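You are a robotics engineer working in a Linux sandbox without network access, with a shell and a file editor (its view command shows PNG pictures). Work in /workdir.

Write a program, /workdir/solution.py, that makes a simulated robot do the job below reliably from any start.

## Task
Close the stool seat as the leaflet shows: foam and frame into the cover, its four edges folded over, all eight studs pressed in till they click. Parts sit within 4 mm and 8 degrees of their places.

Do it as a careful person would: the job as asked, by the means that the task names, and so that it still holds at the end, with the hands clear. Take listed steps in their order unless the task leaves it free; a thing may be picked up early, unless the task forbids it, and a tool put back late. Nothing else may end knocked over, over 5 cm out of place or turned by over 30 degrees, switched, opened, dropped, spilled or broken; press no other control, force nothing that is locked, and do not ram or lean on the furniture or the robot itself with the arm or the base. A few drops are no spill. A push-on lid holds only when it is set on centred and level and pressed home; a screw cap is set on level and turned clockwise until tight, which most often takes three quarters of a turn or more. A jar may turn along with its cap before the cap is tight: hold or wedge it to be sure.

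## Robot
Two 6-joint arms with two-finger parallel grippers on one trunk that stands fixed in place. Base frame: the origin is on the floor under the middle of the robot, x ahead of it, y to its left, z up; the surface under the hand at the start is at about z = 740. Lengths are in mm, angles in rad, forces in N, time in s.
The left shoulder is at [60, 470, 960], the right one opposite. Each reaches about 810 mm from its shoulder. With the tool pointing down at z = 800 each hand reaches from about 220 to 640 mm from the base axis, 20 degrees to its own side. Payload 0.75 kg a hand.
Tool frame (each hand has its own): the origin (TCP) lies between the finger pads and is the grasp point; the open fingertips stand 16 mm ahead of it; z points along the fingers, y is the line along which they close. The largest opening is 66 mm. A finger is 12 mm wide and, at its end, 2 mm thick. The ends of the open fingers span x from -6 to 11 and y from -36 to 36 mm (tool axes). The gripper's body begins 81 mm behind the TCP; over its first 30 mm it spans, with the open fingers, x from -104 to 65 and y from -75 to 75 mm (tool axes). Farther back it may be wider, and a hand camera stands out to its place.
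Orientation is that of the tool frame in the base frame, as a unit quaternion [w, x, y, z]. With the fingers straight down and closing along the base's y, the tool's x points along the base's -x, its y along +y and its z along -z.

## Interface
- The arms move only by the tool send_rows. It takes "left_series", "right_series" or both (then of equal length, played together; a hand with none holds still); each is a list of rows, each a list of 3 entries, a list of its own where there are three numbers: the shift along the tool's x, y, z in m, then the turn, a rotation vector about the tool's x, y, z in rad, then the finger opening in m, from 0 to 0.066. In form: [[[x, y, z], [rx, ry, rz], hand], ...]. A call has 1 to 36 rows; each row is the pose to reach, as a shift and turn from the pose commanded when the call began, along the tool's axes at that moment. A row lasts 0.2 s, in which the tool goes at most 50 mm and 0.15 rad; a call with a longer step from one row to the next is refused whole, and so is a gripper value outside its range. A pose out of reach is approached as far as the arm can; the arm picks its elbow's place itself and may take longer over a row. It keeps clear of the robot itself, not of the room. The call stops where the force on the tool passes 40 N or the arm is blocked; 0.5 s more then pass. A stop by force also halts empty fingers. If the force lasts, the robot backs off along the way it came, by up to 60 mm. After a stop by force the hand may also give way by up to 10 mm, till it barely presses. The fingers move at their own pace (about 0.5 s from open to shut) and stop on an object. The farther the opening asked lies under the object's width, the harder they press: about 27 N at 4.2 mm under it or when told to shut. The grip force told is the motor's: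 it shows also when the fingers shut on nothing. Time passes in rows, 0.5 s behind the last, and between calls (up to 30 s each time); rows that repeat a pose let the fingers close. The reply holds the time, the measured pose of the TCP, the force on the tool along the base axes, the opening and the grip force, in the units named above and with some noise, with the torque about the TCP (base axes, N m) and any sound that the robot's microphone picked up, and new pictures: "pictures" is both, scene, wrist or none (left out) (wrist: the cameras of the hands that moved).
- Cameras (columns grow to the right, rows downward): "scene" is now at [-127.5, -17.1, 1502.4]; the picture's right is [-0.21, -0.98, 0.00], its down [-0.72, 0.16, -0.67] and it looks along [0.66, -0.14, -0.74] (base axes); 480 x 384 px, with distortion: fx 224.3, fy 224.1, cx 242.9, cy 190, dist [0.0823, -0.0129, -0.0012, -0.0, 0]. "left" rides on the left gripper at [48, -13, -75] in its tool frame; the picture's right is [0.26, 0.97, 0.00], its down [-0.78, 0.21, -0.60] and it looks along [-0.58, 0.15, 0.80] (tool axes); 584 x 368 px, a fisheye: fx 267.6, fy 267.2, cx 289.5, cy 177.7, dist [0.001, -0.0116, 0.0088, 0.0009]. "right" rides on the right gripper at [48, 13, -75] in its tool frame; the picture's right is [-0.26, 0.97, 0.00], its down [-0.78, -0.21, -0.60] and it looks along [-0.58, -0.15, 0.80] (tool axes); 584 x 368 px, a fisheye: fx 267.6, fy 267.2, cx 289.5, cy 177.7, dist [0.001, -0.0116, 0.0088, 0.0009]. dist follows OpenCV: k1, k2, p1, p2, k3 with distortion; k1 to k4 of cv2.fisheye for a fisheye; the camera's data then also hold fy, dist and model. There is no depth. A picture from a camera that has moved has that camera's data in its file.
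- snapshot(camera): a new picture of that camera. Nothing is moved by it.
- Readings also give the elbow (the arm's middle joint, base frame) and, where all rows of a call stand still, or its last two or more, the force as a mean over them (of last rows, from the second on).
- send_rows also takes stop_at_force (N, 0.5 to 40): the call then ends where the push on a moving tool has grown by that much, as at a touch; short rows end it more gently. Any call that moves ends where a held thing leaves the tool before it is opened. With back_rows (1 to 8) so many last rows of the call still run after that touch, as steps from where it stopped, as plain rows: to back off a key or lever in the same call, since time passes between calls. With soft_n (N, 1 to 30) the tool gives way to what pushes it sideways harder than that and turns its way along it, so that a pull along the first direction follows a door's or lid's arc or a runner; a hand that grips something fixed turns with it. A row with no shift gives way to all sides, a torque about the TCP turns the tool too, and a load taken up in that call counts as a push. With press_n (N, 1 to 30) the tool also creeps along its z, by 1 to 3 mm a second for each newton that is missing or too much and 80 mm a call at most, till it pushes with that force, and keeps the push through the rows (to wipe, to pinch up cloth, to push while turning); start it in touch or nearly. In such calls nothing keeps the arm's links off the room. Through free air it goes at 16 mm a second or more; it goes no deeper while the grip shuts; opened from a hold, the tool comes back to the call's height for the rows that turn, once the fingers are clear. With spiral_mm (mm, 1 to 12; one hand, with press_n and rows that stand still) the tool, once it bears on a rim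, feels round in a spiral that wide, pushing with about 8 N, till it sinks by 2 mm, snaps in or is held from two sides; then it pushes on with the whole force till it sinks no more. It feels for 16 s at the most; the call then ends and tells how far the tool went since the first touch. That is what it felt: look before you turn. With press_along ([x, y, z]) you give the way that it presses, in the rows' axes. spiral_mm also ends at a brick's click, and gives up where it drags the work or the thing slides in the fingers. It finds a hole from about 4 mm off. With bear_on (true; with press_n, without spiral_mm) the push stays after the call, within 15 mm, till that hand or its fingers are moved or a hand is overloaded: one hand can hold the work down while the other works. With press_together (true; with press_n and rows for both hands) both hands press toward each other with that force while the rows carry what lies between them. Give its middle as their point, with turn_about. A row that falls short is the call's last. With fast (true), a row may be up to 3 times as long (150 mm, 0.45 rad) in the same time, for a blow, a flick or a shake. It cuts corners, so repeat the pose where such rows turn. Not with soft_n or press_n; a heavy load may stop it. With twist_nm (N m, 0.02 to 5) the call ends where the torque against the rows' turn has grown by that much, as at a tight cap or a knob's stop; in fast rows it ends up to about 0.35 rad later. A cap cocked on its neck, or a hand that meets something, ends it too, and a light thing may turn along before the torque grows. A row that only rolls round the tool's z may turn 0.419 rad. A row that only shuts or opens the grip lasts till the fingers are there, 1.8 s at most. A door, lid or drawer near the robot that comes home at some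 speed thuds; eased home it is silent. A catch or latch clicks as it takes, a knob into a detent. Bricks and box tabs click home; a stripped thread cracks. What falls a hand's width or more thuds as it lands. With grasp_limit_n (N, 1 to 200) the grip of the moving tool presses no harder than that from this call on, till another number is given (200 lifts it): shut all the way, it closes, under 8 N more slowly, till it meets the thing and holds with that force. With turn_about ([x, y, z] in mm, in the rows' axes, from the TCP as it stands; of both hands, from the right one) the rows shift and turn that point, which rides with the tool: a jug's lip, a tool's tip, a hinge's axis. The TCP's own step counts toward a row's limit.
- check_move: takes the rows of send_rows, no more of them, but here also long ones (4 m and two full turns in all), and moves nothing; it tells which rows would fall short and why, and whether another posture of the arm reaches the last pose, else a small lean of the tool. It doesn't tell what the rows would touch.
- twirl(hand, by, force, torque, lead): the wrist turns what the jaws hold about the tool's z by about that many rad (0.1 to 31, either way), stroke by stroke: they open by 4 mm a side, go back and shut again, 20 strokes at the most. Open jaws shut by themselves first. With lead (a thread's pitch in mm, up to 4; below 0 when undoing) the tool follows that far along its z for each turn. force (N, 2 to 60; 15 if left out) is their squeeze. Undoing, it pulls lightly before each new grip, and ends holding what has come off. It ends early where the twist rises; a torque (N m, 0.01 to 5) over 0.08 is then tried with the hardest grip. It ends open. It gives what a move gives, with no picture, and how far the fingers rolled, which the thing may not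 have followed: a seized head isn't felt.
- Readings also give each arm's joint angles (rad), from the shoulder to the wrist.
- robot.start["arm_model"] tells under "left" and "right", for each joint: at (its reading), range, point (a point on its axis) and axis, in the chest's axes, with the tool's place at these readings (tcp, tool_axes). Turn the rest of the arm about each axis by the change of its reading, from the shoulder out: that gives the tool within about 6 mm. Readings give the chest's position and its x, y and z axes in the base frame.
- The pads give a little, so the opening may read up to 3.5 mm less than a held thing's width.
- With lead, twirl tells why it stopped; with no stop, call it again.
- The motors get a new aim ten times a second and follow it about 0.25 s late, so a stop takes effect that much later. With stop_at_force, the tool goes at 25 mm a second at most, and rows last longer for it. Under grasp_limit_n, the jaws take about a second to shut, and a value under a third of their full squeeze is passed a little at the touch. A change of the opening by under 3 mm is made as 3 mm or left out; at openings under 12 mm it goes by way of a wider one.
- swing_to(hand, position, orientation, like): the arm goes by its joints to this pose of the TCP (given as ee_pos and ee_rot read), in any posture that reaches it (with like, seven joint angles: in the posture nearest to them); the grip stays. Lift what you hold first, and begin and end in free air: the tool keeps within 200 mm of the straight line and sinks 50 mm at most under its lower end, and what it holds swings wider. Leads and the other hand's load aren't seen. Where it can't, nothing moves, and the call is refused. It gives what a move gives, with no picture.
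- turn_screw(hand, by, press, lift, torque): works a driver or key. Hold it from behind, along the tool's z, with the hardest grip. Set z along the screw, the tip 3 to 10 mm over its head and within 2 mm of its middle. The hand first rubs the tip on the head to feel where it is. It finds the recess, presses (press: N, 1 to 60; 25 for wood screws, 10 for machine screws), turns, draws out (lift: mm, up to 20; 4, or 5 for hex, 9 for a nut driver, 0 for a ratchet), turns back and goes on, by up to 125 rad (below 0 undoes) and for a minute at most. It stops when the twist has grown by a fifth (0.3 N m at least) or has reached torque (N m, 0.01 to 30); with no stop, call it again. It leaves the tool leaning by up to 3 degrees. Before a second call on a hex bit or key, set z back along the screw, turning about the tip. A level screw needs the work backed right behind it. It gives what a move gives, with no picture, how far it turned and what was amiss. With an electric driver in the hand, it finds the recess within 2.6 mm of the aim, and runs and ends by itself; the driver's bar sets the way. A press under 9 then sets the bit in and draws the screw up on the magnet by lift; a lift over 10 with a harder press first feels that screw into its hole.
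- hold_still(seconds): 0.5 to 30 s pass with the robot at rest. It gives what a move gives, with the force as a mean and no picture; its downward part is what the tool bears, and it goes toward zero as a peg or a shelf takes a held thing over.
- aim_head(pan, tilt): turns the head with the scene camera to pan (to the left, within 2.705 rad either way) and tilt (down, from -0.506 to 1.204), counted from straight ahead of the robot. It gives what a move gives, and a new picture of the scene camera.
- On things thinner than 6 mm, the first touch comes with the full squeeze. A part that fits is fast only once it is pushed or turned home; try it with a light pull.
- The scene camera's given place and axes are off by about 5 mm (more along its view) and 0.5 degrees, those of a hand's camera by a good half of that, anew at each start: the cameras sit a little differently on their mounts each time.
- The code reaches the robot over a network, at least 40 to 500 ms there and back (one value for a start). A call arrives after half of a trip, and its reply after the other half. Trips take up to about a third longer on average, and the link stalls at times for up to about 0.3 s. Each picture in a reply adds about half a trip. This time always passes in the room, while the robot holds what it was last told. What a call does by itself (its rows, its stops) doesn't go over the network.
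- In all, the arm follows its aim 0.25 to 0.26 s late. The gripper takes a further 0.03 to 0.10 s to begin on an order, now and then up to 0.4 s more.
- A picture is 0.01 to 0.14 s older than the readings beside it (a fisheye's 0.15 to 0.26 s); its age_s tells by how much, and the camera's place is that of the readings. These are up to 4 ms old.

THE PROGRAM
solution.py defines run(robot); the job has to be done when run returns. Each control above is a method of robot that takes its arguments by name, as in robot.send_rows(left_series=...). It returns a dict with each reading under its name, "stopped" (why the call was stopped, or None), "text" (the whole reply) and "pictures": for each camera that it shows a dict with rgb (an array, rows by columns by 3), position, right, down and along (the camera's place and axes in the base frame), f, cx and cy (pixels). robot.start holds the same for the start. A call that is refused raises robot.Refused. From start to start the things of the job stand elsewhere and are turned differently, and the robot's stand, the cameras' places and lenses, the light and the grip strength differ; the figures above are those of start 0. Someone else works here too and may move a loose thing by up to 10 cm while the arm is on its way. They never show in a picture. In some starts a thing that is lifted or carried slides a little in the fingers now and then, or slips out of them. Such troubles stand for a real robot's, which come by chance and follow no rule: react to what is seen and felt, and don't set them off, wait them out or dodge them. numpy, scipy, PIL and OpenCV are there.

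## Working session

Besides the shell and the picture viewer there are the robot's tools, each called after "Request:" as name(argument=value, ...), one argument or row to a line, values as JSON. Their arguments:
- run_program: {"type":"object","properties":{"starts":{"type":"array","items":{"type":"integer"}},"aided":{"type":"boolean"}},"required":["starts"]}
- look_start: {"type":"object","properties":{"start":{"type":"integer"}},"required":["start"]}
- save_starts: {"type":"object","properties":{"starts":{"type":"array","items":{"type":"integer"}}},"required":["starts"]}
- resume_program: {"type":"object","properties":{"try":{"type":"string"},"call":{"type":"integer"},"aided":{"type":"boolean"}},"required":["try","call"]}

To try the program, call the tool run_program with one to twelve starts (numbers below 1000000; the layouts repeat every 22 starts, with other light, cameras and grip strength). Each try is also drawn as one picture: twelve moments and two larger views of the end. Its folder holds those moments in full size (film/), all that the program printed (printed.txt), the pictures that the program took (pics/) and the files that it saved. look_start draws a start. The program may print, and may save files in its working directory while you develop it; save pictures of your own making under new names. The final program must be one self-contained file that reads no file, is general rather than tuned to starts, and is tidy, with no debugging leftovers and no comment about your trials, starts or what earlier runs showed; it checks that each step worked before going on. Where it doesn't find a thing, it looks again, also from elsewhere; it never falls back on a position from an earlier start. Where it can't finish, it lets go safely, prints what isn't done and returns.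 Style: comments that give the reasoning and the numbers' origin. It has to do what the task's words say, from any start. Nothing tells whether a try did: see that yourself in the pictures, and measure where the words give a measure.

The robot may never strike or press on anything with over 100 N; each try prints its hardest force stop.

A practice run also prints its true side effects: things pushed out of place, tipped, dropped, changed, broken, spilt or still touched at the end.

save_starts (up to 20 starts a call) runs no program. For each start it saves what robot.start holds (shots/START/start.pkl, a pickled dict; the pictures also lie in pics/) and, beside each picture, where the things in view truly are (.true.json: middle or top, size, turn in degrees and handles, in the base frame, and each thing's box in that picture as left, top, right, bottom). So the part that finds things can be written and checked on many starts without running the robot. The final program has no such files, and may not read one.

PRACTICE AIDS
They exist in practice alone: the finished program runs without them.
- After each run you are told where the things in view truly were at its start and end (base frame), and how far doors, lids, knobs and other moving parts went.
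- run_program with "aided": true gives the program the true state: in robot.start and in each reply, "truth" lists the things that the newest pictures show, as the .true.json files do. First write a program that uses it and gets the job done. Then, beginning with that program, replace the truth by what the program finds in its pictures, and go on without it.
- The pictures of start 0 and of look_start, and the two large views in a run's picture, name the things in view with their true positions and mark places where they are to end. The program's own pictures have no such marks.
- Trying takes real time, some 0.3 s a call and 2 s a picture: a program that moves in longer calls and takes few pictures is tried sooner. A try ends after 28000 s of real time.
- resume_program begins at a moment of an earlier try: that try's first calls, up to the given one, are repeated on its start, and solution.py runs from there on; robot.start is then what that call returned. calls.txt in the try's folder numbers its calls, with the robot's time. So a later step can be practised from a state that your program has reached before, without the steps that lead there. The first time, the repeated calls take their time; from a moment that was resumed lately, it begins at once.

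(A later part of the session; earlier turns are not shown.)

```bash
cd /workdir; head -c 29000 src/60_cell.py
```

```text
# ---------------------------------------------------------------- the workplace

VIEW = unit(np.array([-0.33, 0.0, 0.94]))       # the middle of the view past the open fingers
# Where the things can be: the middle and the reach of the field, and the turns (degrees).
BETWEEN = level(420, 0, 0), (190, 640), range(0, 180, 5)        # the base plate and the leaflet
FIELDS = {"cover": BETWEEN, "foam": BETWEEN, "frame": BETWEEN,
          "leaflet": (level(690, 0, 0), (190, 320), range(-25, 25, 5)),
          "block left": (level(600, 300, 0), (180, 220), range(0, 180, 6)),
          "block right": (level(600, -380, 0), (180, 220), range(0, 180, 6))}
PARTS = ("cover", "foam", "frame")


def kind(name):
    return name.split()[0]


def grey_for(pic, name):
    return pic.rgb @ np.float32(COLOURS.get(kind(name), (1, 0, 0)))


def convincing(pic, fit, share, count):
    """Whether that share of an outline's points in view lie on edges, and that many.

    Where the picture is burnt out no edge can show, as between the cover and a part on it."""
    burnt = sample(cv2.erode(pic.rgb[..., 0], np.ones((5, 5))), pic.pixels(fit.points)) > 240
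    return fit.count > share * (fit.good | fit.seen & ~burnt).sum() and fit.count > count


class Stud:
    """A loose stud, or a dark spot that may be one."""

    def __init__(self, pose, sure, pin=0):
        self.pose, self.sure = pose, sure
        self.pin = pin          # how many edge points of its pin have been seen from near

    @property
    def aboard(self):
        """Whether it lies on the seat."""
        return self.pose.p[2] > TABLE + RIM - 2

    def among(self, studs):
        """Those that are the same as this one: two heads are at least 17 mm apart."""
        return [stud for stud in studs if np.linalg.norm(stud.pose.p - self.pose.p) < 15]


class Cell:
    """The robot and what it knows of the things around it."""

    def __init__(self, robot):
        self.robot = robot
        self.map = Map(robot.start)
        self.arms = {hand: Arm(robot, hand, self.map) for hand in SIDE}
        self.things = {}                # each thing's pose, as last seen
        self.handled = set()            # the parts that have been lifted, and so may have fallen
        self.inside = []                # the parts that are in the cover
        self.frame_seat = Pose(p=SEATS["frame"] * UP)       # the frame's pose in the cover's axes
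        self.folded = set()             # the cover's edges that are
        self.studs = []                 # those that are loose
        self.sought = []                # the places at which a hand has gone for one in vain
        self.tried = []                 # the tool poses with which it was to be taken
        self.filled = set()             # the holes that have a stud
        self.clicked = set()            # and those whose stud has snapped in
        self.settings = [0] * 8         # how often a stud has been brought to each hole
        self.foldings = [0] * 4         # how often each edge has been led over
        self.wall = -612.0              # its y; the nearest it can be, until it is seen
        self.random = np.random.default_rng(0)

    def other(self, arm):
        return self.arms["left" if arm.hand == "right" else "right"]

    # ------------------------------------------------------------ what is in the way

    def holder(self, name):
        return next((arm for arm in self.arms.values() if arm.holds == name), None)

    def pose(self, name):
        arm = self.holder(name)
        return arm.pose * arm.held if arm else self.things[name]

    def socket(self, k):
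        """The pose of a stud that is in hole k."""
        return self.things["cover"] * Pose(p=HOLES[k] + SUNK * UP)

    def boxes(self, name):
        pose = self.pose(name)
        if name == "leaflet":       # the board, and the stand behind it
            return [box(pose * Pose(rot_y(30 * DEG)), (-3, -211, 0), (8, 211, 303)),
                    box(pose, (100, -211, 0), (200, 211, 170))]
        if name != "cover":
            x, y, z = SIZES[kind(name)]
            return [box(pose, (-x, -y, 0), (x, y, z))]
        framed = "frame" in self.inside
        found = [box(pose, (-HINGE[0], -HINGE[1], 0), (*HINGE, SEATS["frame"] + 2 if self.inside else 4))]
        for k in range(4):
            side, out, half = pose * quarter(k), HINGE[k % 2], HINGE[1 - k % 2]
            top = SEAT_TOP if k in self.folded else FRAME_TOP if framed else RIM
            found.append(box(side, (WINDOW[k % 2] if framed else out - 3, -half, 0), (out, half, top)))
            if k not in self.folded:
                found.append(box(side * Pose(rot_y(OPEN), (out, 0, RIM)), (-42, 6 - half, 12), (0, half - 6, 18)))
        return found

    def obstacles(self, arm=None, without=()):
        """All that an arm has to keep clear of, the other arm included."""
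        boxes = [box(FLOOR, (-500, -2000, 0), (2000, self.wall, 1500))]
        boxes += [TABLE_TOP] * ("table" not in without) + TRUNK * ("trunk" not in without)
        boxes += [b for name in self.things if name not in without and not (arm and arm.holds == name)
                  for b in self.boxes(name)]
        balls = [arm_balls(a.hand, a.q, a.balls(loaded=False)) for a in self.arms.values()
                 if a is not arm and a not in without]
        if "studs" not in without:
            balls += [moved_balls(STUD_BALLS, stud.pose) for stud in self.studs if stud not in without]
            balls += [np.r_[self.socket(k).p, 10.5] for k in self.filled]
        return Obstacles(boxes, balls)

    def floor(self, points, margin=0):
        """The height of what a stud would rest on at these places, with the blocks grown by a margin."""
        z = np.full(len(points), TABLE)
        for name, pose in self.things.items():
            apart = np.abs((~pose)(points)[:, :2])
            if kind(name) == "block":
                z[(apart - margin < SIZES["block"][:2]).all(1)] += SIZES["block"][2]
            elif name == "cover":
                z[(apart < HINGE).all(1)] = TABLE + SEAT_TOP
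                z[(apart < WINDOW).all(1)] = TABLE + SEATS["frame"] + 2
        return z

    # ------------------------------------------------------------ going places

    def cost(self, arm, tools, balls, obstacles, margin=8.0, finger_margin=None):
        """How awkward and tight some tool poses are for an arm; infinite where one won't do."""
        path = []
        for tool in tools:
            path.append(inverse(arm.hand, tool))
            if not within_range(path[-1]):
                return np.inf
        spare = np.inf
        for q in path:
            gaps = obstacles.gaps(arm_balls(arm.hand, q, balls)) - margin
            gaps[:20] += 0 if finger_margin is None else margin - finger_margin
            spare = min(spare, gaps.min())
            if spare < 0:
                return np.inf
        return max(map(awkward, path)) + 2 / (1 + spare)

    def travel(self, arm, tool, without=()):
        """Goes to a pose by the shortest of some routes that keep clear."""
        obstacles, balls = self.obstacles(arm, without), arm.balls()

        def clearance(q):
            return obstacles.gaps(arm_balls(arm.hand, q, balls)).min()

        def clear(a, b):
            """20 mm are kept for lag and corner cutting, less only near a tight end."""
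            for q in np.linspace(a, b, int(np.abs((b - a) * JOINT_REACH).sum() / 18) + 2)[::-1]:
                away = [np.abs((q - end) * JOINT_REACH).sum() for end in (start, goal)]
                if clearance(q) < min(20, *(c - 1 + 0.1 * d for c, d in zip(at_ends, away))):
                    return False
            return True

        start, goal = arm.q, arm.joints(tool)
        at_ends = clearance(start), clearance(goal)
        for route in self.routes(arm.hand, start, goal):
            if all(clear(a, b) for a, b in zip(route, route[1:])):
                return arm.follow([q for a, b in zip(route, route[1:]) for q in np.linspace(a, b, 9)[1:]], 32)
        raise Trouble("no clear way for the %s arm" % arm.hand)

    def routes(self, hand, start, goal):
        """The direct way, ways with the ends lifted or drawn back, then ways round at random."""
        def off(q, up, back):
            tool = forward(hand, q)
            return inverse(hand, tool + (up * UP - back * heading(bearing(tool.p - shoulder(hand)))))

        yield [start, goal]
        shifts = [(0, 0), (50, 0), (60, 60), (130, 30), (130, 130), (220, 100)]
        pairs = sorted(itertools.product(shifts, shifts), key=np.sum)[1:]
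        lifted = [[start, off(start, *a), off(goal, *b), goal] for a, b in pairs]
        lifted = [route for route in lifted if all(q is not None for q in route)]
        yield from lifted
        for _ in range(300 if lifted else 0):
            route = lifted[self.random.integers(len(lifted))]
            via = (route[1] + route[2]) / 2 + self.random.normal([0, -0.3, 0, 0, 0, 0], 0.35)
            if within_range(via):
                yield route[:2] + [via] + route[2:]

    def park(self, *arms):
        """In front of its shoulder and high, an arm hides little from the head's camera."""
        for arm in arms or self.arms.values():
            tool = Pose(tool_axes(0), [330, -440 * SIDE[arm.hand], 1010])
            if arm.pose.apart(tool, 100) > 50:
                self.travel(arm, tool)

    def make_way(self, arm, tool):
        """Parks the other arm if it is near the middle, or near where this one is going."""
        other = self.other(arm)
        if other.pose.p[1] * SIDE[other.hand] > -150 or np.linalg.norm(other.pose.p - tool.p) < 450:
            self.park(other)

    def views(self, arm, target, distances, count, leans=(-30, 40), margin=30):
        """Random tool poses, in reach and in the clear, from which the camera looks at a point."""
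        obstacles, balls, seat = self.obstacles(arm), arm.balls(), self.map.seat(arm.hand)
        for _ in range(count):
            turn, lean, tip, distance = self.random.uniform(*zip((-100, 100), leans, (-25, 25), distances))
            R = tool_axes(bearing(target - shoulder(arm.hand)) + turn * DEG, lean * DEG) @ rot(tip * DEG * OUT)
            tool = pinned(R, seat.p + distance * VIEW, target)
            if self.cost(arm, [tool], balls, obstacles, margin) < np.inf:
                yield tool

    def in_view(self, arm, tool, points, obstacles):
        """Which points the hand's camera would show clear of the fingers and of obstacles."""
        camera = tool * self.map.seat(arm.hand)
        X = unit((~camera)(points))
        # The picture spans 60 degrees aside and 35 upward; the fingers begin 8 above its middle.
        shown = (X[:, 2] > 0.6) & (X[:, 1] > -0.55) & ((X[:, 1] < -0.14) | (np.abs(X[:, 0] + 0.05) < 0.22))
        shown[shown] = ~obstacles.hide(camera.p, points[shown])
        return shown

    # ------------------------------------------------------------ seeing the parts

    def outline(self, name, frame_seat=None):
        holder = self.holder(name)
        if name == "foam" and holder:   # all of it shrinks with the 28 mm bridge that the fingers squeeze
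            return Outline(squashed(FOAM.points, None, 1 - (holder.width - 1) / 28), *FOAM.vectors[1:], FOAM.part)
        if name != "cover":
            return OUTLINES[kind(name)]
        parts = [edge_outline(k, k in self.folded) for k in range(4)]
        if "frame" in self.inside:      # its holes lie under the edges, so only its window counts
            parts.append(joined([rectangle(WINDOW, 20, -1, 8)], INSIDE).moved(frame_seat or self.frame_seat))
        whole = joined(parts)
        return whole.only((cdist(whole.points, HOLES[sorted(self.filled)] + SEAT_TOP * UP) > 12).all(1))

    def fit(self, pic, name, around, span, turns, degrees=0.7):
        """Searches a picture for a thing around a pose. Gives the best fit, if that is good."""
        outline, grey = self.outline(name), grey_for(pic, name)
        hiding = self.obstacles(self.arms.get(pic.name), (name, "table", "studs"))
        if pic.fisheye:
            cell, tries, reaches, mm, tilt = 4.0, 3, (12, 8, 5, 3, 2, 2), 6 * degrees, degrees
        else:       # from the head, height and tilt cannot be told
            cell, tries, reaches, mm, tilt = 6.0, 6, (4, 3, 2, 2), [6, 6, 0.3], 0.03
        best = None
        for guess in [around] + search(pic, grey, outline, around, span, np.array(turns) * DEG, cell, tries):
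            shown = outline.only(~hiding.hide(pic.camera.p, guess(outline.points + UP)))
            if len(shown.points) < 20:
                continue
            fit = Fit(pic, grey, shown, guess, reaches, mm, [tilt, tilt, 2])
            if best is None or fit.count - fit.surprise > best.count - best.surprise:
                best = fit
            if pic.fisheye and fit.share > 0.85:
                break
        enough = (0.2 if pic.fisheye else 0.3) * len(outline.points)
        return best if best and convincing(pic, best, 0.6, enough) else None

    def enter(self, name, fit):
        """Takes a thing's pose from a fit. The parts look the same when turned half round."""
        half_turn = name == "cover" and fit.pose.yaw < 0
        self.things[name] = fit.pose * quarter(2 * half_turn)

    def aloft(self, name):
        """Whether a part has fallen onto something."""
        return name in self.handled and (self.things[name].tilt > 3 * DEG or self.things[name].p[2] > TABLE + 10)

    def resting(self, name):
        """A thing's last pose; if it lies on the table, made level again."""
        pose = self.things[name]
        return pose if self.aloft(name) else level(*pose.p[:2], pose.yaw)

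    def sight(self, pic, name, span=16):
        """Updates a thing from a picture, if it is within span of where it was."""
        turn = min(span // 15 * 3, 15)
        fit = self.fit(pic, name, self.resting(name), (span, span), range(-turn, turn + 1, 3))
        if fit:
            self.enter(name, fit)
        return fit

    def overview(self):
        return self.map.correct(Picture("scene", self.robot.snapshot(camera="scene")["pictures"]["scene"]))

    def locate(self, *names):
        """Finds things anew: from the head, else with the arms out of its way, else from a hand."""
        pic = self.overview()
        for name in names:
            fit = self.fit(pic, name, *FIELDS[name])
            if not fit:
                self.park()
                pic = self.overview()
                fit = self.fit(pic, name, *FIELDS[name])
            if fit:
                self.enter(name, fit)
            else:
                self.seek(name)
        return pic

    def seek(self, name):
        """Looks along a thing's field from high above, with the hands that are free."""
        field, span, turns = FIELDS[name]
        likely = self.things.get(name, field).p[1] / (2 if name in self.handled else 1)     # on its way to the middle
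        for y in sorted(np.arange(-480, 481, 120), key=lambda y: abs(y - likely)):
            arm, around = self.arms["left" if y > 0 else "right"], field + [0, y - field.p[1], 0]
            arm = self.other(arm) if arm.holds else arm
            self.park(self.other(arm))
            points, hiding = around(grid(*[range(-180, 181, 60)] * 2, [70])), self.obstacles(arm)
            tool = max(self.views(arm, around.p, (380, 480), 300, (-20, 20), 80), default=None,
                       key=lambda tool: self.in_view(arm, tool, points, hiding).sum())
            if tool is None:
                continue
            arm.grip(66)
            self.travel(arm, tool)
            pic = arm.look()
            if name in SEATS:
                fit = self.fit_fallen(pic, name, around, (span[0], 110))
            else:
                fit = self.fit(pic, name, around, (span[0], 110), turns, degrees=3)
            if fit:
                self.enter(name, fit)
                return pic
        raise Trouble("the %s is not to be seen" % name)

    def fit_fallen(self, pic, name, around, span):
        """Searches for a part that may lie aslant, and as high as on the cover's open edges."""
        outline, grey, fits = self.outline(name), grey_for(pic, name), []
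        for height in 0, 30, 60:
            for guess in search(pic, grey, outline, around + height * UP, span, np.arange(0, 180, 5) * DEG, 5.0, 3):
                fits += [Fit(pic, grey, outline, guess * Pose(rot([x, y, 0])), (16, 12, 9, 6, 4, 3, 2, 2), 25, [12, 12, 4])
                         for x, y in np.vstack([[0, 0], 15 * DEG * RING[::3]])]
        fit = max(fits, key=lambda fit: fit.count)
        return fit if convincing(pic, fit, 0.78, 0.35 * len(outline.points)) else None

    def confirm(self, arm, name, within=12.0):
        """Looks at a thing from where the hand is, else from the head.

        A plan that was made for another place is given up."""
        before = self.things[name]
        fit = self.sight(arm.look(), name) or self.sight(self.overview(), name)
        if not fit or self.things[name].apart(before, 150) > within:
            raise Trouble("the %s is not where it was" % name)

    def see_room(self, pic):
        """Finds the blocks, and the wall on the right, where the table's purple ends."""
        for name in ("block left", "block right"):
            fit = self.fit(pic, name, *FIELDS[name])
            if fit and fit.share > 0.85:
                self.enter(name, fit)
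        ys = np.arange(-580, -800, -4.0)
        points = grid(np.arange(250, 850, 10.0), ys, [TABLE])
        tint = sample(np.log((pic.rgb[..., 2] + 5) / (pic.rgb[..., 1] + 5)), pic.project(points))
        fall = -gaussian_filter1d(tint.reshape(-1, len(ys)), 1.5, order=1)
        # The wall shows along the whole table; an arm or a part covers under half of that.
        self.wall = ys[np.median(fall, 0).argmax()] + 6

    # ------------------------------------------------------------ seeing the studs

    def plain(self, pic, points, reach):
        """Whether a stud's head at each point would show whole in a hand picture, and within reach."""
        uv, rim = pic.project(points)[:, None], 11 * pic.scale(points)[:, None, None] * RING
        shown = sample(pic.free, uv + rim, cv2.INTER_NEAREST).all(1) & (pic.f[0] < reach * pic.scale(points))
        shown[shown] = ~self.obstacles(self.arms[pic.name], ("studs",)).hide(pic.camera.p, points[shown])
        return shown

    def table_grid(self, step):
        """The table is 1200 mm long from the wall, and begins at x = 215."""
        return grid(np.arange(215, 850, step), self.wall + np.arange(10, 1200, step), [0.0])

    def fit_seated(self, pic, k, raised=0.0, within=7):
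        """The fit of the stud in hole k, if there is one. A stud that stands on the frame is 11 mm higher."""
        socket = self.socket(k) + raised * UP
        fit = fit_stud(pic, socket, [3, 3, 1.5], [2, 2, 0.01], 6, pin=False)
        off = (~socket)(fit.pose.p)
        return fit if fit.score > 16 and np.linalg.norm(off[:2]) < within and off[2] < 5.5 else None

    def failures(self, stud):
        return sum(np.linalg.norm(place - stud.pose.p) < 15 for place in self.sought)

    def note_studs(self, pic, reach=340):
        """Replaces what is known of the studs and their blocks by what a hand picture shows."""
        for name in self.things:
            if kind(name) == "block" and pic.shows(self.things[name](BLOCK.points)).mean() > 0.3:
                self.sight(pic, name)
        points = self.table_grid(2.0)
        points = points[np.linalg.norm(points[:, :2] - pic.camera.p[:2], axis=1) < reach]
        low, high = (self.floor(points, margin) for margin in (0, 20))
        points = np.vstack([points + np.outer(low + 15, UP), (points + np.outer(high + 15, UP))[high > low]])
        sockets = self.things["cover"](HOLES + SUNK * UP)
        found = []
        for spot, share in itertools.islice(dark_spots(pic, points[pic.shows(points)]), 25):
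            if not self.plain(pic, spot[None], reach)[0]:
                continue
            aside = off_ray(sockets, pic.camera.p, spot)
            k, at_hole = int(aside.argmin()), len(self.folded) == 4 and bool(aside.min() < 18)
            seated = at_hole and self.fit_seated(pic, k)
            if seated:
                self.filled.add(k)
            if at_hole and k in self.filled and not (seated and off_ray(seated.pose.p, pic.camera.p, spot) > 11):
                continue
            floor = TABLE + SEAT_TOP if at_hole else spot[2] - 15
            rests = RESTS + LEANING * at_hole + ON_BLOCK * bool(floor == TABLE + SIZES["block"][2])
            fit, pin = make_out_stud(pic, spot, floor, rests), 0
            for old in self.studs:      # what was seen of its pin before holds, if it fits as well
                if old.pin and np.linalg.norm(old.pose.p - fit.pose.p) < 18:
                    again = max((fit_stud(pic, guess, 4, [3, 3, 0.01], near=BLUR)
                                 for guess in (old.pose, along_ray(pic, old.pose, fit.pose.p))), key=lambda f: f.score)
                    if again.score > fit.score - 3:
                        fit, pin = again, old.pin
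            if fit.score > (12 if pin else 22):
                pin = max(pin, (fit.good & (fit.part == 1)).sum() * (pic.scale(spot) > 1))
                found.append((fit.score, Stud(fit.pose, True, pin)))
            elif share > 0.7 and not at_hole:
                found.append((0, Stud(Pose(p=spot), False)))
        new = []
        for _, stud in sorted(found, key=lambda pair: -pair[0]):
            if all(off_ray(other.pose.p, pic.camera.p, stud.pose.p) > 11 for other in new):
                new.append(stud)
        self.studs = new + [old for old in self.studs
                            if not old.among(new) and not self.plain(pic, old.pose.p[None], reach)[0]]
        return new

    def promise(self, cells):
        """How much a look at each cell of the table promises, by the head's picture.

        There a stud is a dot of 5 px, at least a third darker than the table. What
        the arms and the things hide is uncertain."""
        self.park()
        pic = self.locate("cover")
        points = cells[:, None] + grid(range(-12, 13, 4), range(-12, 13, 4), [4])
        uv, rim = pic.project(points), 21 * pic.scale(points)[..., None, None] * RING
        light = np.log(cv2.GaussianBlur(pic.vivid, (0, 0), 0.7) + 3)
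        dot = (np.sort(sample(light, uv[..., None, :] + rim))[..., 2] - sample(light, uv)).max(1) > 0.25
        hiding = self.obstacles(without=("studs", "table"))
        hidden = np.any([hiding.hide(pic.camera.p, cells + [x, y, 0]) for x, y in 30 * RING[::2]], axis=0)
        weights = np.where(hidden, 1 + 4 * dot, 0.05 + 30 * dot) * (hiding.gaps(np.c_[cells, np.zeros(len(cells))]) > 0)
        known = [stud.pose.p for stud in self.studs if stud.sure] + [self.socket(k).p for k in self.filled]
        if known:
            weights[cdist(cells, known).min(1) < 30] = 0.05
        return weights

    def sweep(self, wanted, views):
        """Looks over the table, each time where most is to be expected, until enough studs are known."""
        points = self.table_grid(26.0)
        points[:, 2] = self.floor(points) + 12
        reach = cdist(points, [shoulder(hand) for hand in SIDE]).min(1)
        weights = self.promise(points) * np.where(points[:, 0] > 400, 1, 0.2) * np.where(reach < 800, 1, 0.05)
        for place in self.sought[-3:]:
            weights += np.linalg.norm((points - place)[:, :2], axis=1) < 90
        for _ in range(views):
            if sum(stud.sure for stud in self.studs) >= min(wanted, len(HOLES) - len(self.filled)):
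                return
            options = []
            for arm in (a for a in self.arms.values() if not a.holds):
                hiding = self.obstacles(arm, ("studs",))
                for target in points[self.random.choice(len(points), 40, p=weights / weights.sum())]:
                    for tool in self.views(arm, target, (200, 270), 6, (-5, 40)):
                        near = np.linalg.norm(points - tool(self.map.seat(arm.hand).p), axis=1) < 290
                        options.append((self.in_view(arm, tool, points, hiding) & near, arm, tool))
            if options:
                shown, arm, tool = max(options, key=lambda option: weights[option[0]].sum())
                arm.grip(66)
                self.make_way(arm, tool)
                self.travel(arm, tool)
                pic = arm.look()
                self.note_studs(pic)
                weights[shown] *= 0.3
                weights[self.plain(pic, points, 300)] *= 0.02

    # ------------------------------------------------------------ the first look round

    def survey(self):
        """Finds the things from the head, calibrates each arm by them, and looks for the studs."""
        self.robot.aim_head(pan=0.0, tilt=0.85)
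        for arm in self.arms.values():
            arm.grip(66)
            self.park(arm)
            arm.resync()
        self.see_room(self.locate(*PARTS, "leaflet"))
        anchors = self.anchor({})
        for arm in self.arms.values():
            for _ in range(3):      # a part that is moved meanwhile spoils the round
                before, count = anchors, len(self.map.sightings)
                self.calibrate(arm, {name: key for name, (key, _) in anchors.items()})
                anchors = self.anchor(anchors, count)
                if all(anchors[name] is before[name] for name in PARTS):
                    break
        self.see_room(self.locate(*PARTS, "leaflet"))
        self.sweep(len(HOLES), 8)

    def anchor(self, anchors, count=None):
        """Gives each part's key in the map, and some of its pixels in the head's picture.

        A part that has moved gets a new key, and the sightings after the first count are dropped."""
        anchors, pic = dict(anchors), self.locate(*PARTS)
        for name in PARTS:
            fit = self.fit(pic, name, self.resting(name), (6, 6), [0])
            if fit is None:
                raise Trouble("the %s does not show well from the head" % name)
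            corners = pic.pixels(fit.relative(100 * np.c_[RING, np.zeros(12)]))
            if name not in anchors or cdist(corners, anchors[name][1]).min(1).max() > 1:
                if count is not None:
                    self.map.forget_since(count)
                anchors[name], count = ((name, len(self.map.values)), corners), None
                self.map.note(pic, fit, anchors[name][0])
        return anchors

    def see_fingers(self, pic):
        """The fingertips in the picture tell how the camera sits on the hand."""
        tool = pic.camera * ~self.map.seat(pic.name)
        fits = [Fit(pic, pic.rgb[..., 0], finger_outline(pic.gap), tool * Pose(p=shift), (14, 10, 6, 4, 2, 2),
                    3, 0.3, free=np.ones_like(pic.free))
                for shift in np.vstack([np.zeros(3), 3.5 * np.eye(3), -3.5 * np.eye(3)])]
        best = max(fits, key=lambda fit: fit.count)
        if best.count > 0.9 * len(best.seen):
            self.map.note(pic, best)
        return best.count > 0.9 * len(best.seen)

    def calibrate(self, arm, keys, count=8):
        """Looks at the two nearest parts from postures that differ as much as may be."""
        near = sorted(PARTS, key=lambda name: np.linalg.norm(self.things[name].p - shoulder(arm.hand)))[:2]
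        # The arm may as yet be 40 mm from where it is read.
        choices = [[arm.joints(tool) for tool in self.views(arm, self.things[name](40 * UP), (220, 330), 300,
                                                             (-30, 25), 60)] for name in near]
        picked = [arm.q]
        for k in range(count):
            picked.append(max(choices[k % 2] or choices[0], key=lambda q: np.linalg.norm(
                (picked - q) * [2, 2, 1.5, 1, 1.3, 0.7], axis=1).min()))
        del picked[0]
        fingers = 0
        for k in range(count):
            self.travel(arm, forward(arm.hand, picked.pop(np.abs(picked - arm.q).max(1).argmin())))
            pic = arm.look()
            fingers += fingers < 2 and self.see_fingers(pic)
            for name in near:
                arm.mask(pic, 5 if fingers else 20)
                if pic.shows(self.things[name](self.outline(name).points)).mean() > 0.45:
                    span, turn = (60, 12) if k < 3 else (24, 6)
                    around = level(*self.map.values[keys[name]])
                    fit = self.fit(pic, name, around, (span, span), range(-turn, turn + 1, 3), 3)
                    if fit and fit.count > 0.3 * len(fit.seen):
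                        self.map.note(pic, fit, keys[name])
                        self.things[name] = level(*self.map.values[keys[name]])
        self.park(arm)
```

```bash
cd /workdir; tail -c +29001 src/60_cell.py; cat src/70_parts.py
```

```text
# ---------------------------------------------------------------- foam, frame and edges

# The cover's working places, midway between the arms. At the far one a finger has room
# between its front edge and the base plate; at the near one each arm reaches all of it.
FAR, NEAR = np.array([406.0, 0, TABLE]), np.array([367.0, 0, TABLE])
# What the cover is drawn by as it fills: its wall, the foam's holes, the frame's window.
# Each has the height of the fingertips, then the reach from the middle and the
# fingers' gap towards a short side and towards a long one.
HANDLES = [(34, (138, 66), (123, 66)), (26, (57, 20), (22, 66)), (52, (81, 66), (71, 66))]
GRIP_GAPS = {"foam": 48, "frame": 66}
# The fingertips' way round a hinge (outward, up): in under the edge, over the top, down onto it.
FOLD = [(47, 1), (41, 9), (33, 20), (24, 28), (13, 32), (-3, 32), (-15, 27), (-22, 20), (-25, 15)]


def best(options, lack):
    """The rest of the option whose first entry, its cost, is lowest."""
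    option = min(options, key=lambda option: option[0], default=[np.inf])
    if option[0] == np.inf:
        raise Trouble(lack)
    return option[1:]


def part_grips(name):
    """Costs and tool poses, in the part's axes, for taking it."""
    if name == "foam":      # by the bridge between its two holes, half way down
        for k, lean in itertools.product((1, 3), range(10, 41, 6)):
            R = tool_axes(0, lean * DEG)
            yield ((lean - 22) / 25) ** 2, quarter(k) * pinned(R, TIP, [0.3 * lean, 0, 21])
    else:                   # by the middle of a rail, with the tips above the cover's wall
        for k, way, lean in itertools.product(range(4), (1, -1), (0, 15, -15)):
            middle = (SIZES["frame"][k % 2] + WINDOW[k % 2]) / 2
            R = tool_axes(way * 90 * DEG, lean * DEG)
            yield abs(lean) / 20 + (k % 2 == 0), quarter(k) * pinned(R, TIP, [middle, 0, 8])


def seat(cover, name, half_turns):
    return cover * Pose(p=SEATS[name] * UP) * quarter(2 * half_turns)


class Upholsterer(Cell):
    """Puts foam and frame into the cover and folds its edges."""

    # ------------------------------------------------------------ moving the cover

    def room_toward(self, goal):
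        """The shift (cover's axes) that slides the cover nearest to a place without its meeting a thing.

        Falling short in x counts threefold, since that decides what the arms can reach.
        A stud is pushed along only where the cover would else stay far off."""
        cover, wall = self.resting("cover"), rectangle(HINGE, 15, 1, 0).points
        margins = np.where(np.abs(wall[:, 1]) < 45, 45, 8)      # room for the fingers at the short edges
        wall = cover(wall)
        aboard = [stud for stud in self.studs if stud.aboard]
        skipped = ("cover", "table", "trunk", *aboard, *self.arms.values(), *(a.holds for a in self.arms.values()))
        firm, loose = (self.obstacles(without=skipped + more) for more in (("studs",), ()))

        def meets(obstacles, shift):
            corner = shift * ([1, 0, 0] if shift[0] < -20 else [0, 1, 0])       # as draw_cover goes
            spare = [obstacles.gaps(np.c_[wall + s, margins]).min()
                     for s in (0, corner / 2, corner, (corner + shift) / 2, shift)]
            return min(spare) < min(0, spare[0] - 2)

        way, options = (goal - cover.p) * [1, 1, 0], []
        way[0] = max(way[0], PLATE + 15 - wall[:, 0].min())
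        for x, y in grid(np.linspace(1, 0, 7) * way[0], np.r_[way[1] + np.arange(-40, 41, 10), np.linspace(0, way[1], 6)]):
            shift = np.array([x, y, 0])
            if not meets(firm, shift):
                options.append((np.abs(way - shift) @ [3, 1, 0] + 60 * meets(loose, shift), shift))
        return best(options, "the cover is hemmed in")[0] @ cover.R

    def plan_draw(self, k, way):
        """The arm, its pose against the cover's side k, and how far along the way it can lead that."""
        height, *sides = HANDLES[len(self.inside)]
        (inner, gap), side, options = sides[k % 2], self.things["cover"] * quarter(k), []
        for arm in (a for a in self.arms.values() if not a.holds):
            obstacles, balls = self.obstacles(arm, (self.other(arm),)), hand_balls(arm.hand, gap)[20:]
            for lean, roll, part in itertools.product(range(-10, 36, 5), (0, np.pi), np.arange(way, 8, -15)):
                # A finger reaches 5 beyond its tip's middle, and widens at 20 degrees.
                out = inner - 5 - 13 * np.tan(max(20 - lean, 0) * DEG)
                hook = pinned(tool_axes(0, lean * DEG) @ rot_z(roll), TIP, [out, 0, height])
                tools = [side * (hook + shift) for shift in ([-12, 0, 60], [-12, 0, 0], [part, 0, 0])]
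                options.append((self.cost(arm, tools, balls, obstacles) + abs(lean - 20) / 30 + (way - part) / 5,
                                arm, hook, gap, part))
        return best(options, "no arm can slide the cover")

    def draw_cover(self, goal):
        """Slides the cover towards a place, by two fingertips against one of its inner sides after another."""
        for _ in range(5):
            x, y, _ = self.room_toward(goal)
            if abs(x) < 15 and abs(y) < 9:
                return
            k = 1 + 2 * (y < 0) if abs(x) < 15 or y * self.things["cover"].R[0, 1] < -20 else 2 * (x < 0)
            try:
                arm, hook, gap, way = self.plan_draw(k, abs((x, y)[k % 2]))
            except Trouble:
                return      # the next step will tell whether it is near enough
            self.park(self.other(arm))
            arm.grip(gap)
            self.travel(arm, self.things["cover"] * quarter(k) * (hook + [-12, 0, 60]))
            self.confirm(arm, "cover")
            side = self.things["cover"] * quarter(k)
            arm.reach(side * (hook + [-12, 0, 25]), 8)
            arm.go(side * (hook + [-12, 0, 0]), pace=5)
            # Fingertips 66 mm apart can also turn it square, by some 0.15 degrees a millimetre.
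            turn = np.clip(90 * DEG - self.things["cover"].yaw, -way * gap / 26000, way * gap / 26000)
            side *= level(way, 0, turn, 0)
            arm.drive(side * hook, 5)
            self.things["cover"] = side * quarter(-k)
            arm.go(side * (hook + [-10, 0, 2]), side * (hook + [-10, 0, 60]), pace=8, free=False)
            self.park(arm)
            self.locate("cover")

    # ------------------------------------------------------------ foam and frame

    def seat_cost(self, arm, name, grip, cover):
        """The cost of laying a part into a cover with this grip, and the half turn that goes with it."""
        obstacles = self.obstacles(arm, ("cover", name, self.other(arm)))
        balls = hand_balls(arm.hand, GRIP_GAPS[name])
        return min((self.cost(arm, [seat(cover, name, k) * grip + z * UP for z in (0, 100)], balls, obstacles), k)
                   for k in (0, 1))

    def plan_part(self, name, cover):
        part, options = self.things[name], []
        for arm in self.arms.values():
            obstacles, balls = self.obstacles(arm, (name, self.other(arm))), hand_balls(arm.hand, GRIP_GAPS[name])
            for cost, grip in part_grips(name):
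                tools = [part * grip, (part * grip).back(70), part * grip + 100 * UP]
                cost += min(self.cost(arm, tools, balls, obstacles, 10, 3),
                            self.cost(arm, tools, balls, obstacles, 5, -4) + 10)    # the open edges give way
                if cost < np.inf:
                    options.append((cost + self.seat_cost(arm, name, grip, cover)[0], arm, grip))
        return best(options, "no grip takes the %s into the cover" % name)

    def take_part(self, name):
        try:
            arm, grip = self.plan_part(name, self.things["cover"])
        except Trouble:
            arm, grip = self.plan_part(name, Pose(self.things["cover"].R, FAR))
        self.park(self.other(arm))
        arm.grip(GRIP_GAPS[name])
        self.travel(arm, (self.things[name] * grip).back(70))
        self.confirm(arm, name)
        arm.reach((self.things[name] * grip).back(32))
        self.confirm(arm, name, 6)
        tool = self.things[name] * grip
        arm.reach(tool.back(22), 6)
        arm.go(tool, pace=6)
        low, high = (10, 32) if name == "foam" else (45, 58)    # the bridge gives, the rail does not
        if not low < arm.grip(0) < high:
            raise Trouble("the fingers missed the %s" % name)
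        arm.carry(name, self.things[name])
        self.handled.add(name)
        arm.go(tool + 3 * UP, tool + (self.way_out(name) + 3 * UP), pace=5, free=False)
        arm.go(arm.pose + 105 * UP, pace=12)
        return arm

    def set_aside(self, arm):
        """Sets a part down on free table, near where it was taken but out of the cover's way."""
        name, obstacles, options = arm.holds, self.obstacles(arm, ("table",)), []
        for x, y, k in grid(range(340, 501, 40), range(-480, 481, 40), range(4)):
            place = level(x, y, self.things[name].yaw + k * 90 * DEG)
            tool = place * ~arm.held
            options.append((self.cost(arm, [tool, tool + 100 * UP], arm.balls(), obstacles)
                            + place.apart(self.things[name], 100) / 20 + max(360 - abs(y), 0) / 10, tool))
        tool, = best(options, "no place to put the %s down" % name)
        self.travel(arm, tool + 100 * UP)
        arm.go(tool + 15 * UP)
        arm.go(tool, pace=4, free=False)
        self.things[name] = self.pose(name)
        arm.grip(GRIP_GAPS[name])
        arm.go(tool.back(60), pace=8, free=False)

    def way_out(self, name):
        """The shift that frees a part from under the cover's edges and the base plate, which would catch it."""
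        if self.aloft(name):
            return np.zeros(3)
        part, cover = self.things[name], self.things["cover"]
        apart = (~cover)(part.p)[:2] / HINGE
        away = cover.R[:, np.abs(apart).argmax()] * np.sign(apart[np.abs(apart).argmax()]) * [1, 1, 0]
        rim = part(rectangle(SIZES[name], 0, 1, 0).points)
        for distance in range(0, 80, 5):        # the open edges stand out by 40 mm
            shift = distance * away
            shift[0] = max(shift[0], PLATE + 18 - rim[:, 0].min())
            if (np.abs((~cover)(rim + shift)[:, :2]) - HINGE).max(1).min() > 48:
                break
        return shift

    def watch(self, watcher, name):
        """Brings the free hand to where it sees most of the cover and of the part over it, steeply."""
        middle, eye = self.things["cover"](60 * UP), self.map.seat(watcher.hand).p
        points = [self.pose(n)(self.outline(n).points[::3] + UP) for n in ("cover", name)]
        hiding = self.obstacles(watcher, ("cover", name))
        options = [(-np.prod([self.in_view(watcher, tool, p, hiding).mean() for p in points])
                    * unit(tool(eye) - middle)[2] ** 2, tool)
                   for tool in self.views(watcher, middle, (280, 420), 900, (-10, 30), 50)]
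        watcher.grip(66)
        self.travel(watcher, *best(options, "no place to watch from"))

    def see_load(self, arm, watcher, span):
        """Sees the cover and the held part in one picture, so that the arms' errors drop out."""
        pic = watcher.look()
        if not self.sight(pic, "cover", span):
            raise Trouble("the cover is not where it was")
        if arm.holds == "frame":
            fit = self.fit(pic, "frame", self.pose("frame"), (span, span), range(-6, 7, 3), 1.5)
            if not fit:
                raise Trouble("the frame does not show in the hand")
        else:
            # White on white, only the foam's holes and its near side show. That will
            # do, since it can slide and tip between the fingers but not move across them.
            foam, outline = arm.pose * arm.gripped, self.outline("foam")
            near = (((~foam)(pic.camera.p) - outline.points) * outline.darker).sum(1) > 0
            shown = ~self.obstacles(watcher, ("foam",)).hide(pic.camera.p, foam(outline.points + UP))
            fit = Fit(pic, grey_for(pic, "foam"), outline.only(shown & (near | (outline.part == INSIDE))), foam,
                      (10, 6, 4, 2, 2), [1.5, 3, 3], [3, 0.4, 0.4], warp=squashed, play=[0.03])
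        arm.held = ~arm.pose * fit.pose
        return fit

    def put_in(self, name):
        if name not in self.handled:
            self.locate(name, "cover")
        elif not self.holder(name):
            self.sight(self.seek(name), "cover", 30)
            if self.seated(name):       # it has fallen right into its place
                return self.leave_in(name)
        if not (self.holder(name) or self.aloft(name) or self.inside):
            self.draw_cover(FAR)
        arm = self.holder(name) or self.take_part(name)
        watcher = self.other(arm)
        if self.seat_cost(arm, name, ~arm.held, self.things["cover"])[0] == np.inf:
            self.draw_cover(FAR)
        cost, half_turns = self.seat_cost(arm, name, ~arm.held, self.things["cover"])
        if cost == np.inf:      # with both hands free, it can be slid from anywhere
            self.set_aside(arm)
            self.draw_cover(FAR)
            raise Trouble("the cover is out of the %s arm's reach" % arm.hand)

        def over(height):
            """The tool's pose with the part's underside that high in the cover's axes."""
            return seat(self.things["cover"], name, half_turns) * ~arm.held + (height - SEATS[name]) * UP

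        self.park(watcher)
        self.travel(arm, over(104))
        self.watch(watcher, name)
        self.see_load(arm, watcher, 30)
        for height in (78, RIM + 8, RIM + 8, RIM + 8):      # over the open edges, then just over the wall
            arm.reach(over(height), 6, point=arm.held.p, within=1, degrees=0.6)
            self.see_load(arm, watcher, 8)
            if height == RIM + 8 and (over(height) * arm.held).apart(self.pose(name), 120) < 2:
                break
        arm.go(over(SEATS[name] - 2), pace=4, free=False)
        self.see_load(arm, watcher, 8)
        if not self.seated(name):
            raise Trouble("the %s has not gone right into the cover" % name)
        self.park(watcher)
        arm.grip(48 if name == "foam" else 60)
        self.leave_in(name)
        arm.go(arm.pose.back(60), pace=8, free=False)
        self.park(arm)

    def seated(self, name):
        """A frame that rests on the wall is 5 mm too high; the foam would be 45."""
        pose = ~self.things["cover"] * self.pose(name)
        return (np.abs(pose.p[:2]).max() < 5 and pose.tilt < 3 * DEG and abs(wrap(pose.yaw, np.pi)) < 4 * DEG
                and pose.p[2] < SEATS[name] + (4 if name == "frame" else 8))

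    def leave_in(self, name):
        del self.things[name]
        self.inside.append(name)

    # ------------------------------------------------------------ the edges

    def eyelet(self, k):
        return self.things["cover"] * Pose(p=HOLES[k] + (SEAT_TOP + 0.2) * UP)

    def fit_eyelet(self, pic, k):
        """The fit of the brass ring round hole k, which shows only where the edge is down.

        In the shade its outer rim is the clear one, in the glare its inner one."""
        ring, blue = self.eyelet(k), grey_for(pic, "eyelet")
        # Levelled off, so that the black hole within a shining ring makes no edge.
        blue = np.maximum(blue, 0.45 * np.percentile(sample(blue, pic.project(ring(1.5 * EYELET.points))), 70))
        reaches = np.maximum(np.array([4, 2.5, 0, 0]) * pic.scale(ring.p), 2)
        for grey, rim in (blue, EYELET), (pic.rgb[..., 0], EYELET_HOLE):
            for x, y in np.vstack([[0, 0], 6 * RING[::2]]):
                fit = Fit(pic, grey, rim, ring + [x, y, 0], reaches, [3, 3, 0.7], 0.01)
                # The frame's own hole, 1.3 mm smaller, would pass for a ring with much glare.
                if fit.count >= 16 and fit.share > 0.75 and fit.x[6] < 0.8 * pic.scale(ring.p):
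                    return fit

    def inspect(self, arm, k):
        """Looks at the cover from above, and tells whether edge k is down."""
        points = self.things["cover"](self.outline("cover").points[::3] + UP)
        rings = np.vstack([self.eyelet(j)(2 * EYELET.points[::10] + UP) for j in EDGE_HOLES[k]])
        hiding = self.obstacles(arm, ("cover", "studs"))
        options = [(awkward(arm.joints(tool)) / 20 - sum(self.in_view(arm, tool, p, hiding).mean() for p in (points, rings)), tool)
                   for tool in self.views(arm, self.things["cover"](60 * UP), (250, 320), 400, (-20, 10))]
        arm.grip(66)
        self.travel(arm, *best(options, "no place to look at the cover from"))
        pic = arm.look()
        for _ in range(2):      # as the edge is thought to lie, else the other way
            fit = self.sight(pic, "cover", 30)
            if fit:
                break
            self.folded ^= {k}
        else:
            raise Trouble("the cover is not where it was")
        down = (k in self.folded and fit.good[fit.part == k].sum() > max(20, 0.5 * fit.seen[fit.part == k].sum())
                or any(self.fit_eyelet(pic, j) for j in EDGE_HOLES[k]))
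        self.folded = self.folded - {k} | ({k} if down else set())
        fit = Fit(pic, grey_for(pic, "cover"), self.outline("cover", Pose(p=SEATS["frame"] * UP)), self.things["cover"],
                  (4, 3, 2, 2), 4, 0.7, warp=frame_shifted, play=[2, 2, DEG])
        self.frame_seat = level(*fit.x[7:], SEATS["frame"])
        return down

    def plan_fold(self, k):
        hinge = self.things["cover"] * quarter(k) * Pose(p=(HINGE[k % 2], 0, RIM))
        options = []
        for arm in (a for a in self.arms.values() if not a.holds):
            around = [self.obstacles(arm, (self.other(arm), *skip)) for skip in ((), ("cover",))]
            balls = hand_balls(arm.hand, 0)
            # The leans keep the finger's tapering side about upright against the edge.
            # They come down 18 mm outside it, or 11 where there is no more room.
            for (lean, roll), aside, along, wide in itertools.product(
                    ((20, 0), (12, 180), (5, 180), (0, 180)), range(-40, 41, 10), (0, 40, -40, 70, -70), (57, 50)):
                R = rot(aside * DEG * OUT) @ tool_axes(np.pi, lean * DEG) @ rot_z(roll * DEG)
                hooks = [pinned(R, TIP, [out, along, up]) for out, up in [(wide, 55), (wide, 35), (wide, 0)] + FOLD]
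                tools = [hinge * hooks[i] for i in (0, 2, -1)]
                cost = self.cost(arm, tools, balls, around[1], 6, 3)
                if cost < np.inf and self.cost(arm, tools, balls[20:], around[0], 5) < np.inf:
                    cost += abs(aside) / 30 + abs(along) / 100 + (20 - lean) / 50 + (57 - wide) / 4
                    options.append((cost, arm, hooks))
        return best(options, "an edge is out of reach")

    def fold(self, k):
        """Lifts edge k over with the shut fingers and lays it onto the frame."""
        self.draw_cover(FAR if k == 1 else NEAR)
        arm, hooks = self.plan_fold(k)
        self.park(self.other(arm))
        if self.inspect(arm, k):
            return
        hinge = self.things["cover"] * quarter(k) * Pose(p=(HINGE[k % 2], 0, RIM))
        # Where an edge has not stayed down, the fingers follow it farther in and down.
        tools = [hinge * hook for hook in hooks[:-1] + [hooks[-1] + self.foldings[k] * np.array([-3, 0, -2])]]
        self.foldings[k] += 1
        arm.grip(0)
        self.travel(arm, tools[0])
        arm.reach(tools[1], 8)
        arm.go(tools[2], pace=6)
        arm.go(*tools[3:-2], pace=5, free=False)
        arm.go(*tools[-2:], pace=2, free=False)
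        self.folded.add(k)
        arm.go(tools[-1] + 45 * UP, pace=10, free=False)
        if not self.inspect(arm, k):
            raise Trouble("the edge has not stayed down")

    def smooth(self, arm, k):
        """Presses edge k down again in its middle: a pin that is drawn back can take it along."""
        spot = self.things["cover"](HOLES[list(EDGE_HOLES[k])].mean(0) + SEAT_TOP * UP)
        obstacles, balls = self.obstacles(arm), hand_balls(arm.hand, 0)
        tools = [pinned(tool_axes(bearing(spot - shoulder(arm.hand)), lean * DEG), TIP, spot) for lean in range(0, 41, 10)]
        tool, = best([(self.cost(arm, [tool + 5 * UP, tool + 50 * UP], balls, obstacles, 5, 0), tool) for tool in tools],
                     "an edge is out of reach")
        arm.grip(0)
        self.travel(arm, tool + 50 * UP)
        arm.go(tool + 12 * UP, pace=6)
        arm.go(tool + -3 * UP, pace=3, free=False)
        arm.go(tool + 50 * UP, pace=10, free=False)
        if not self.inspect(arm, k):
            self.fold(k)
```

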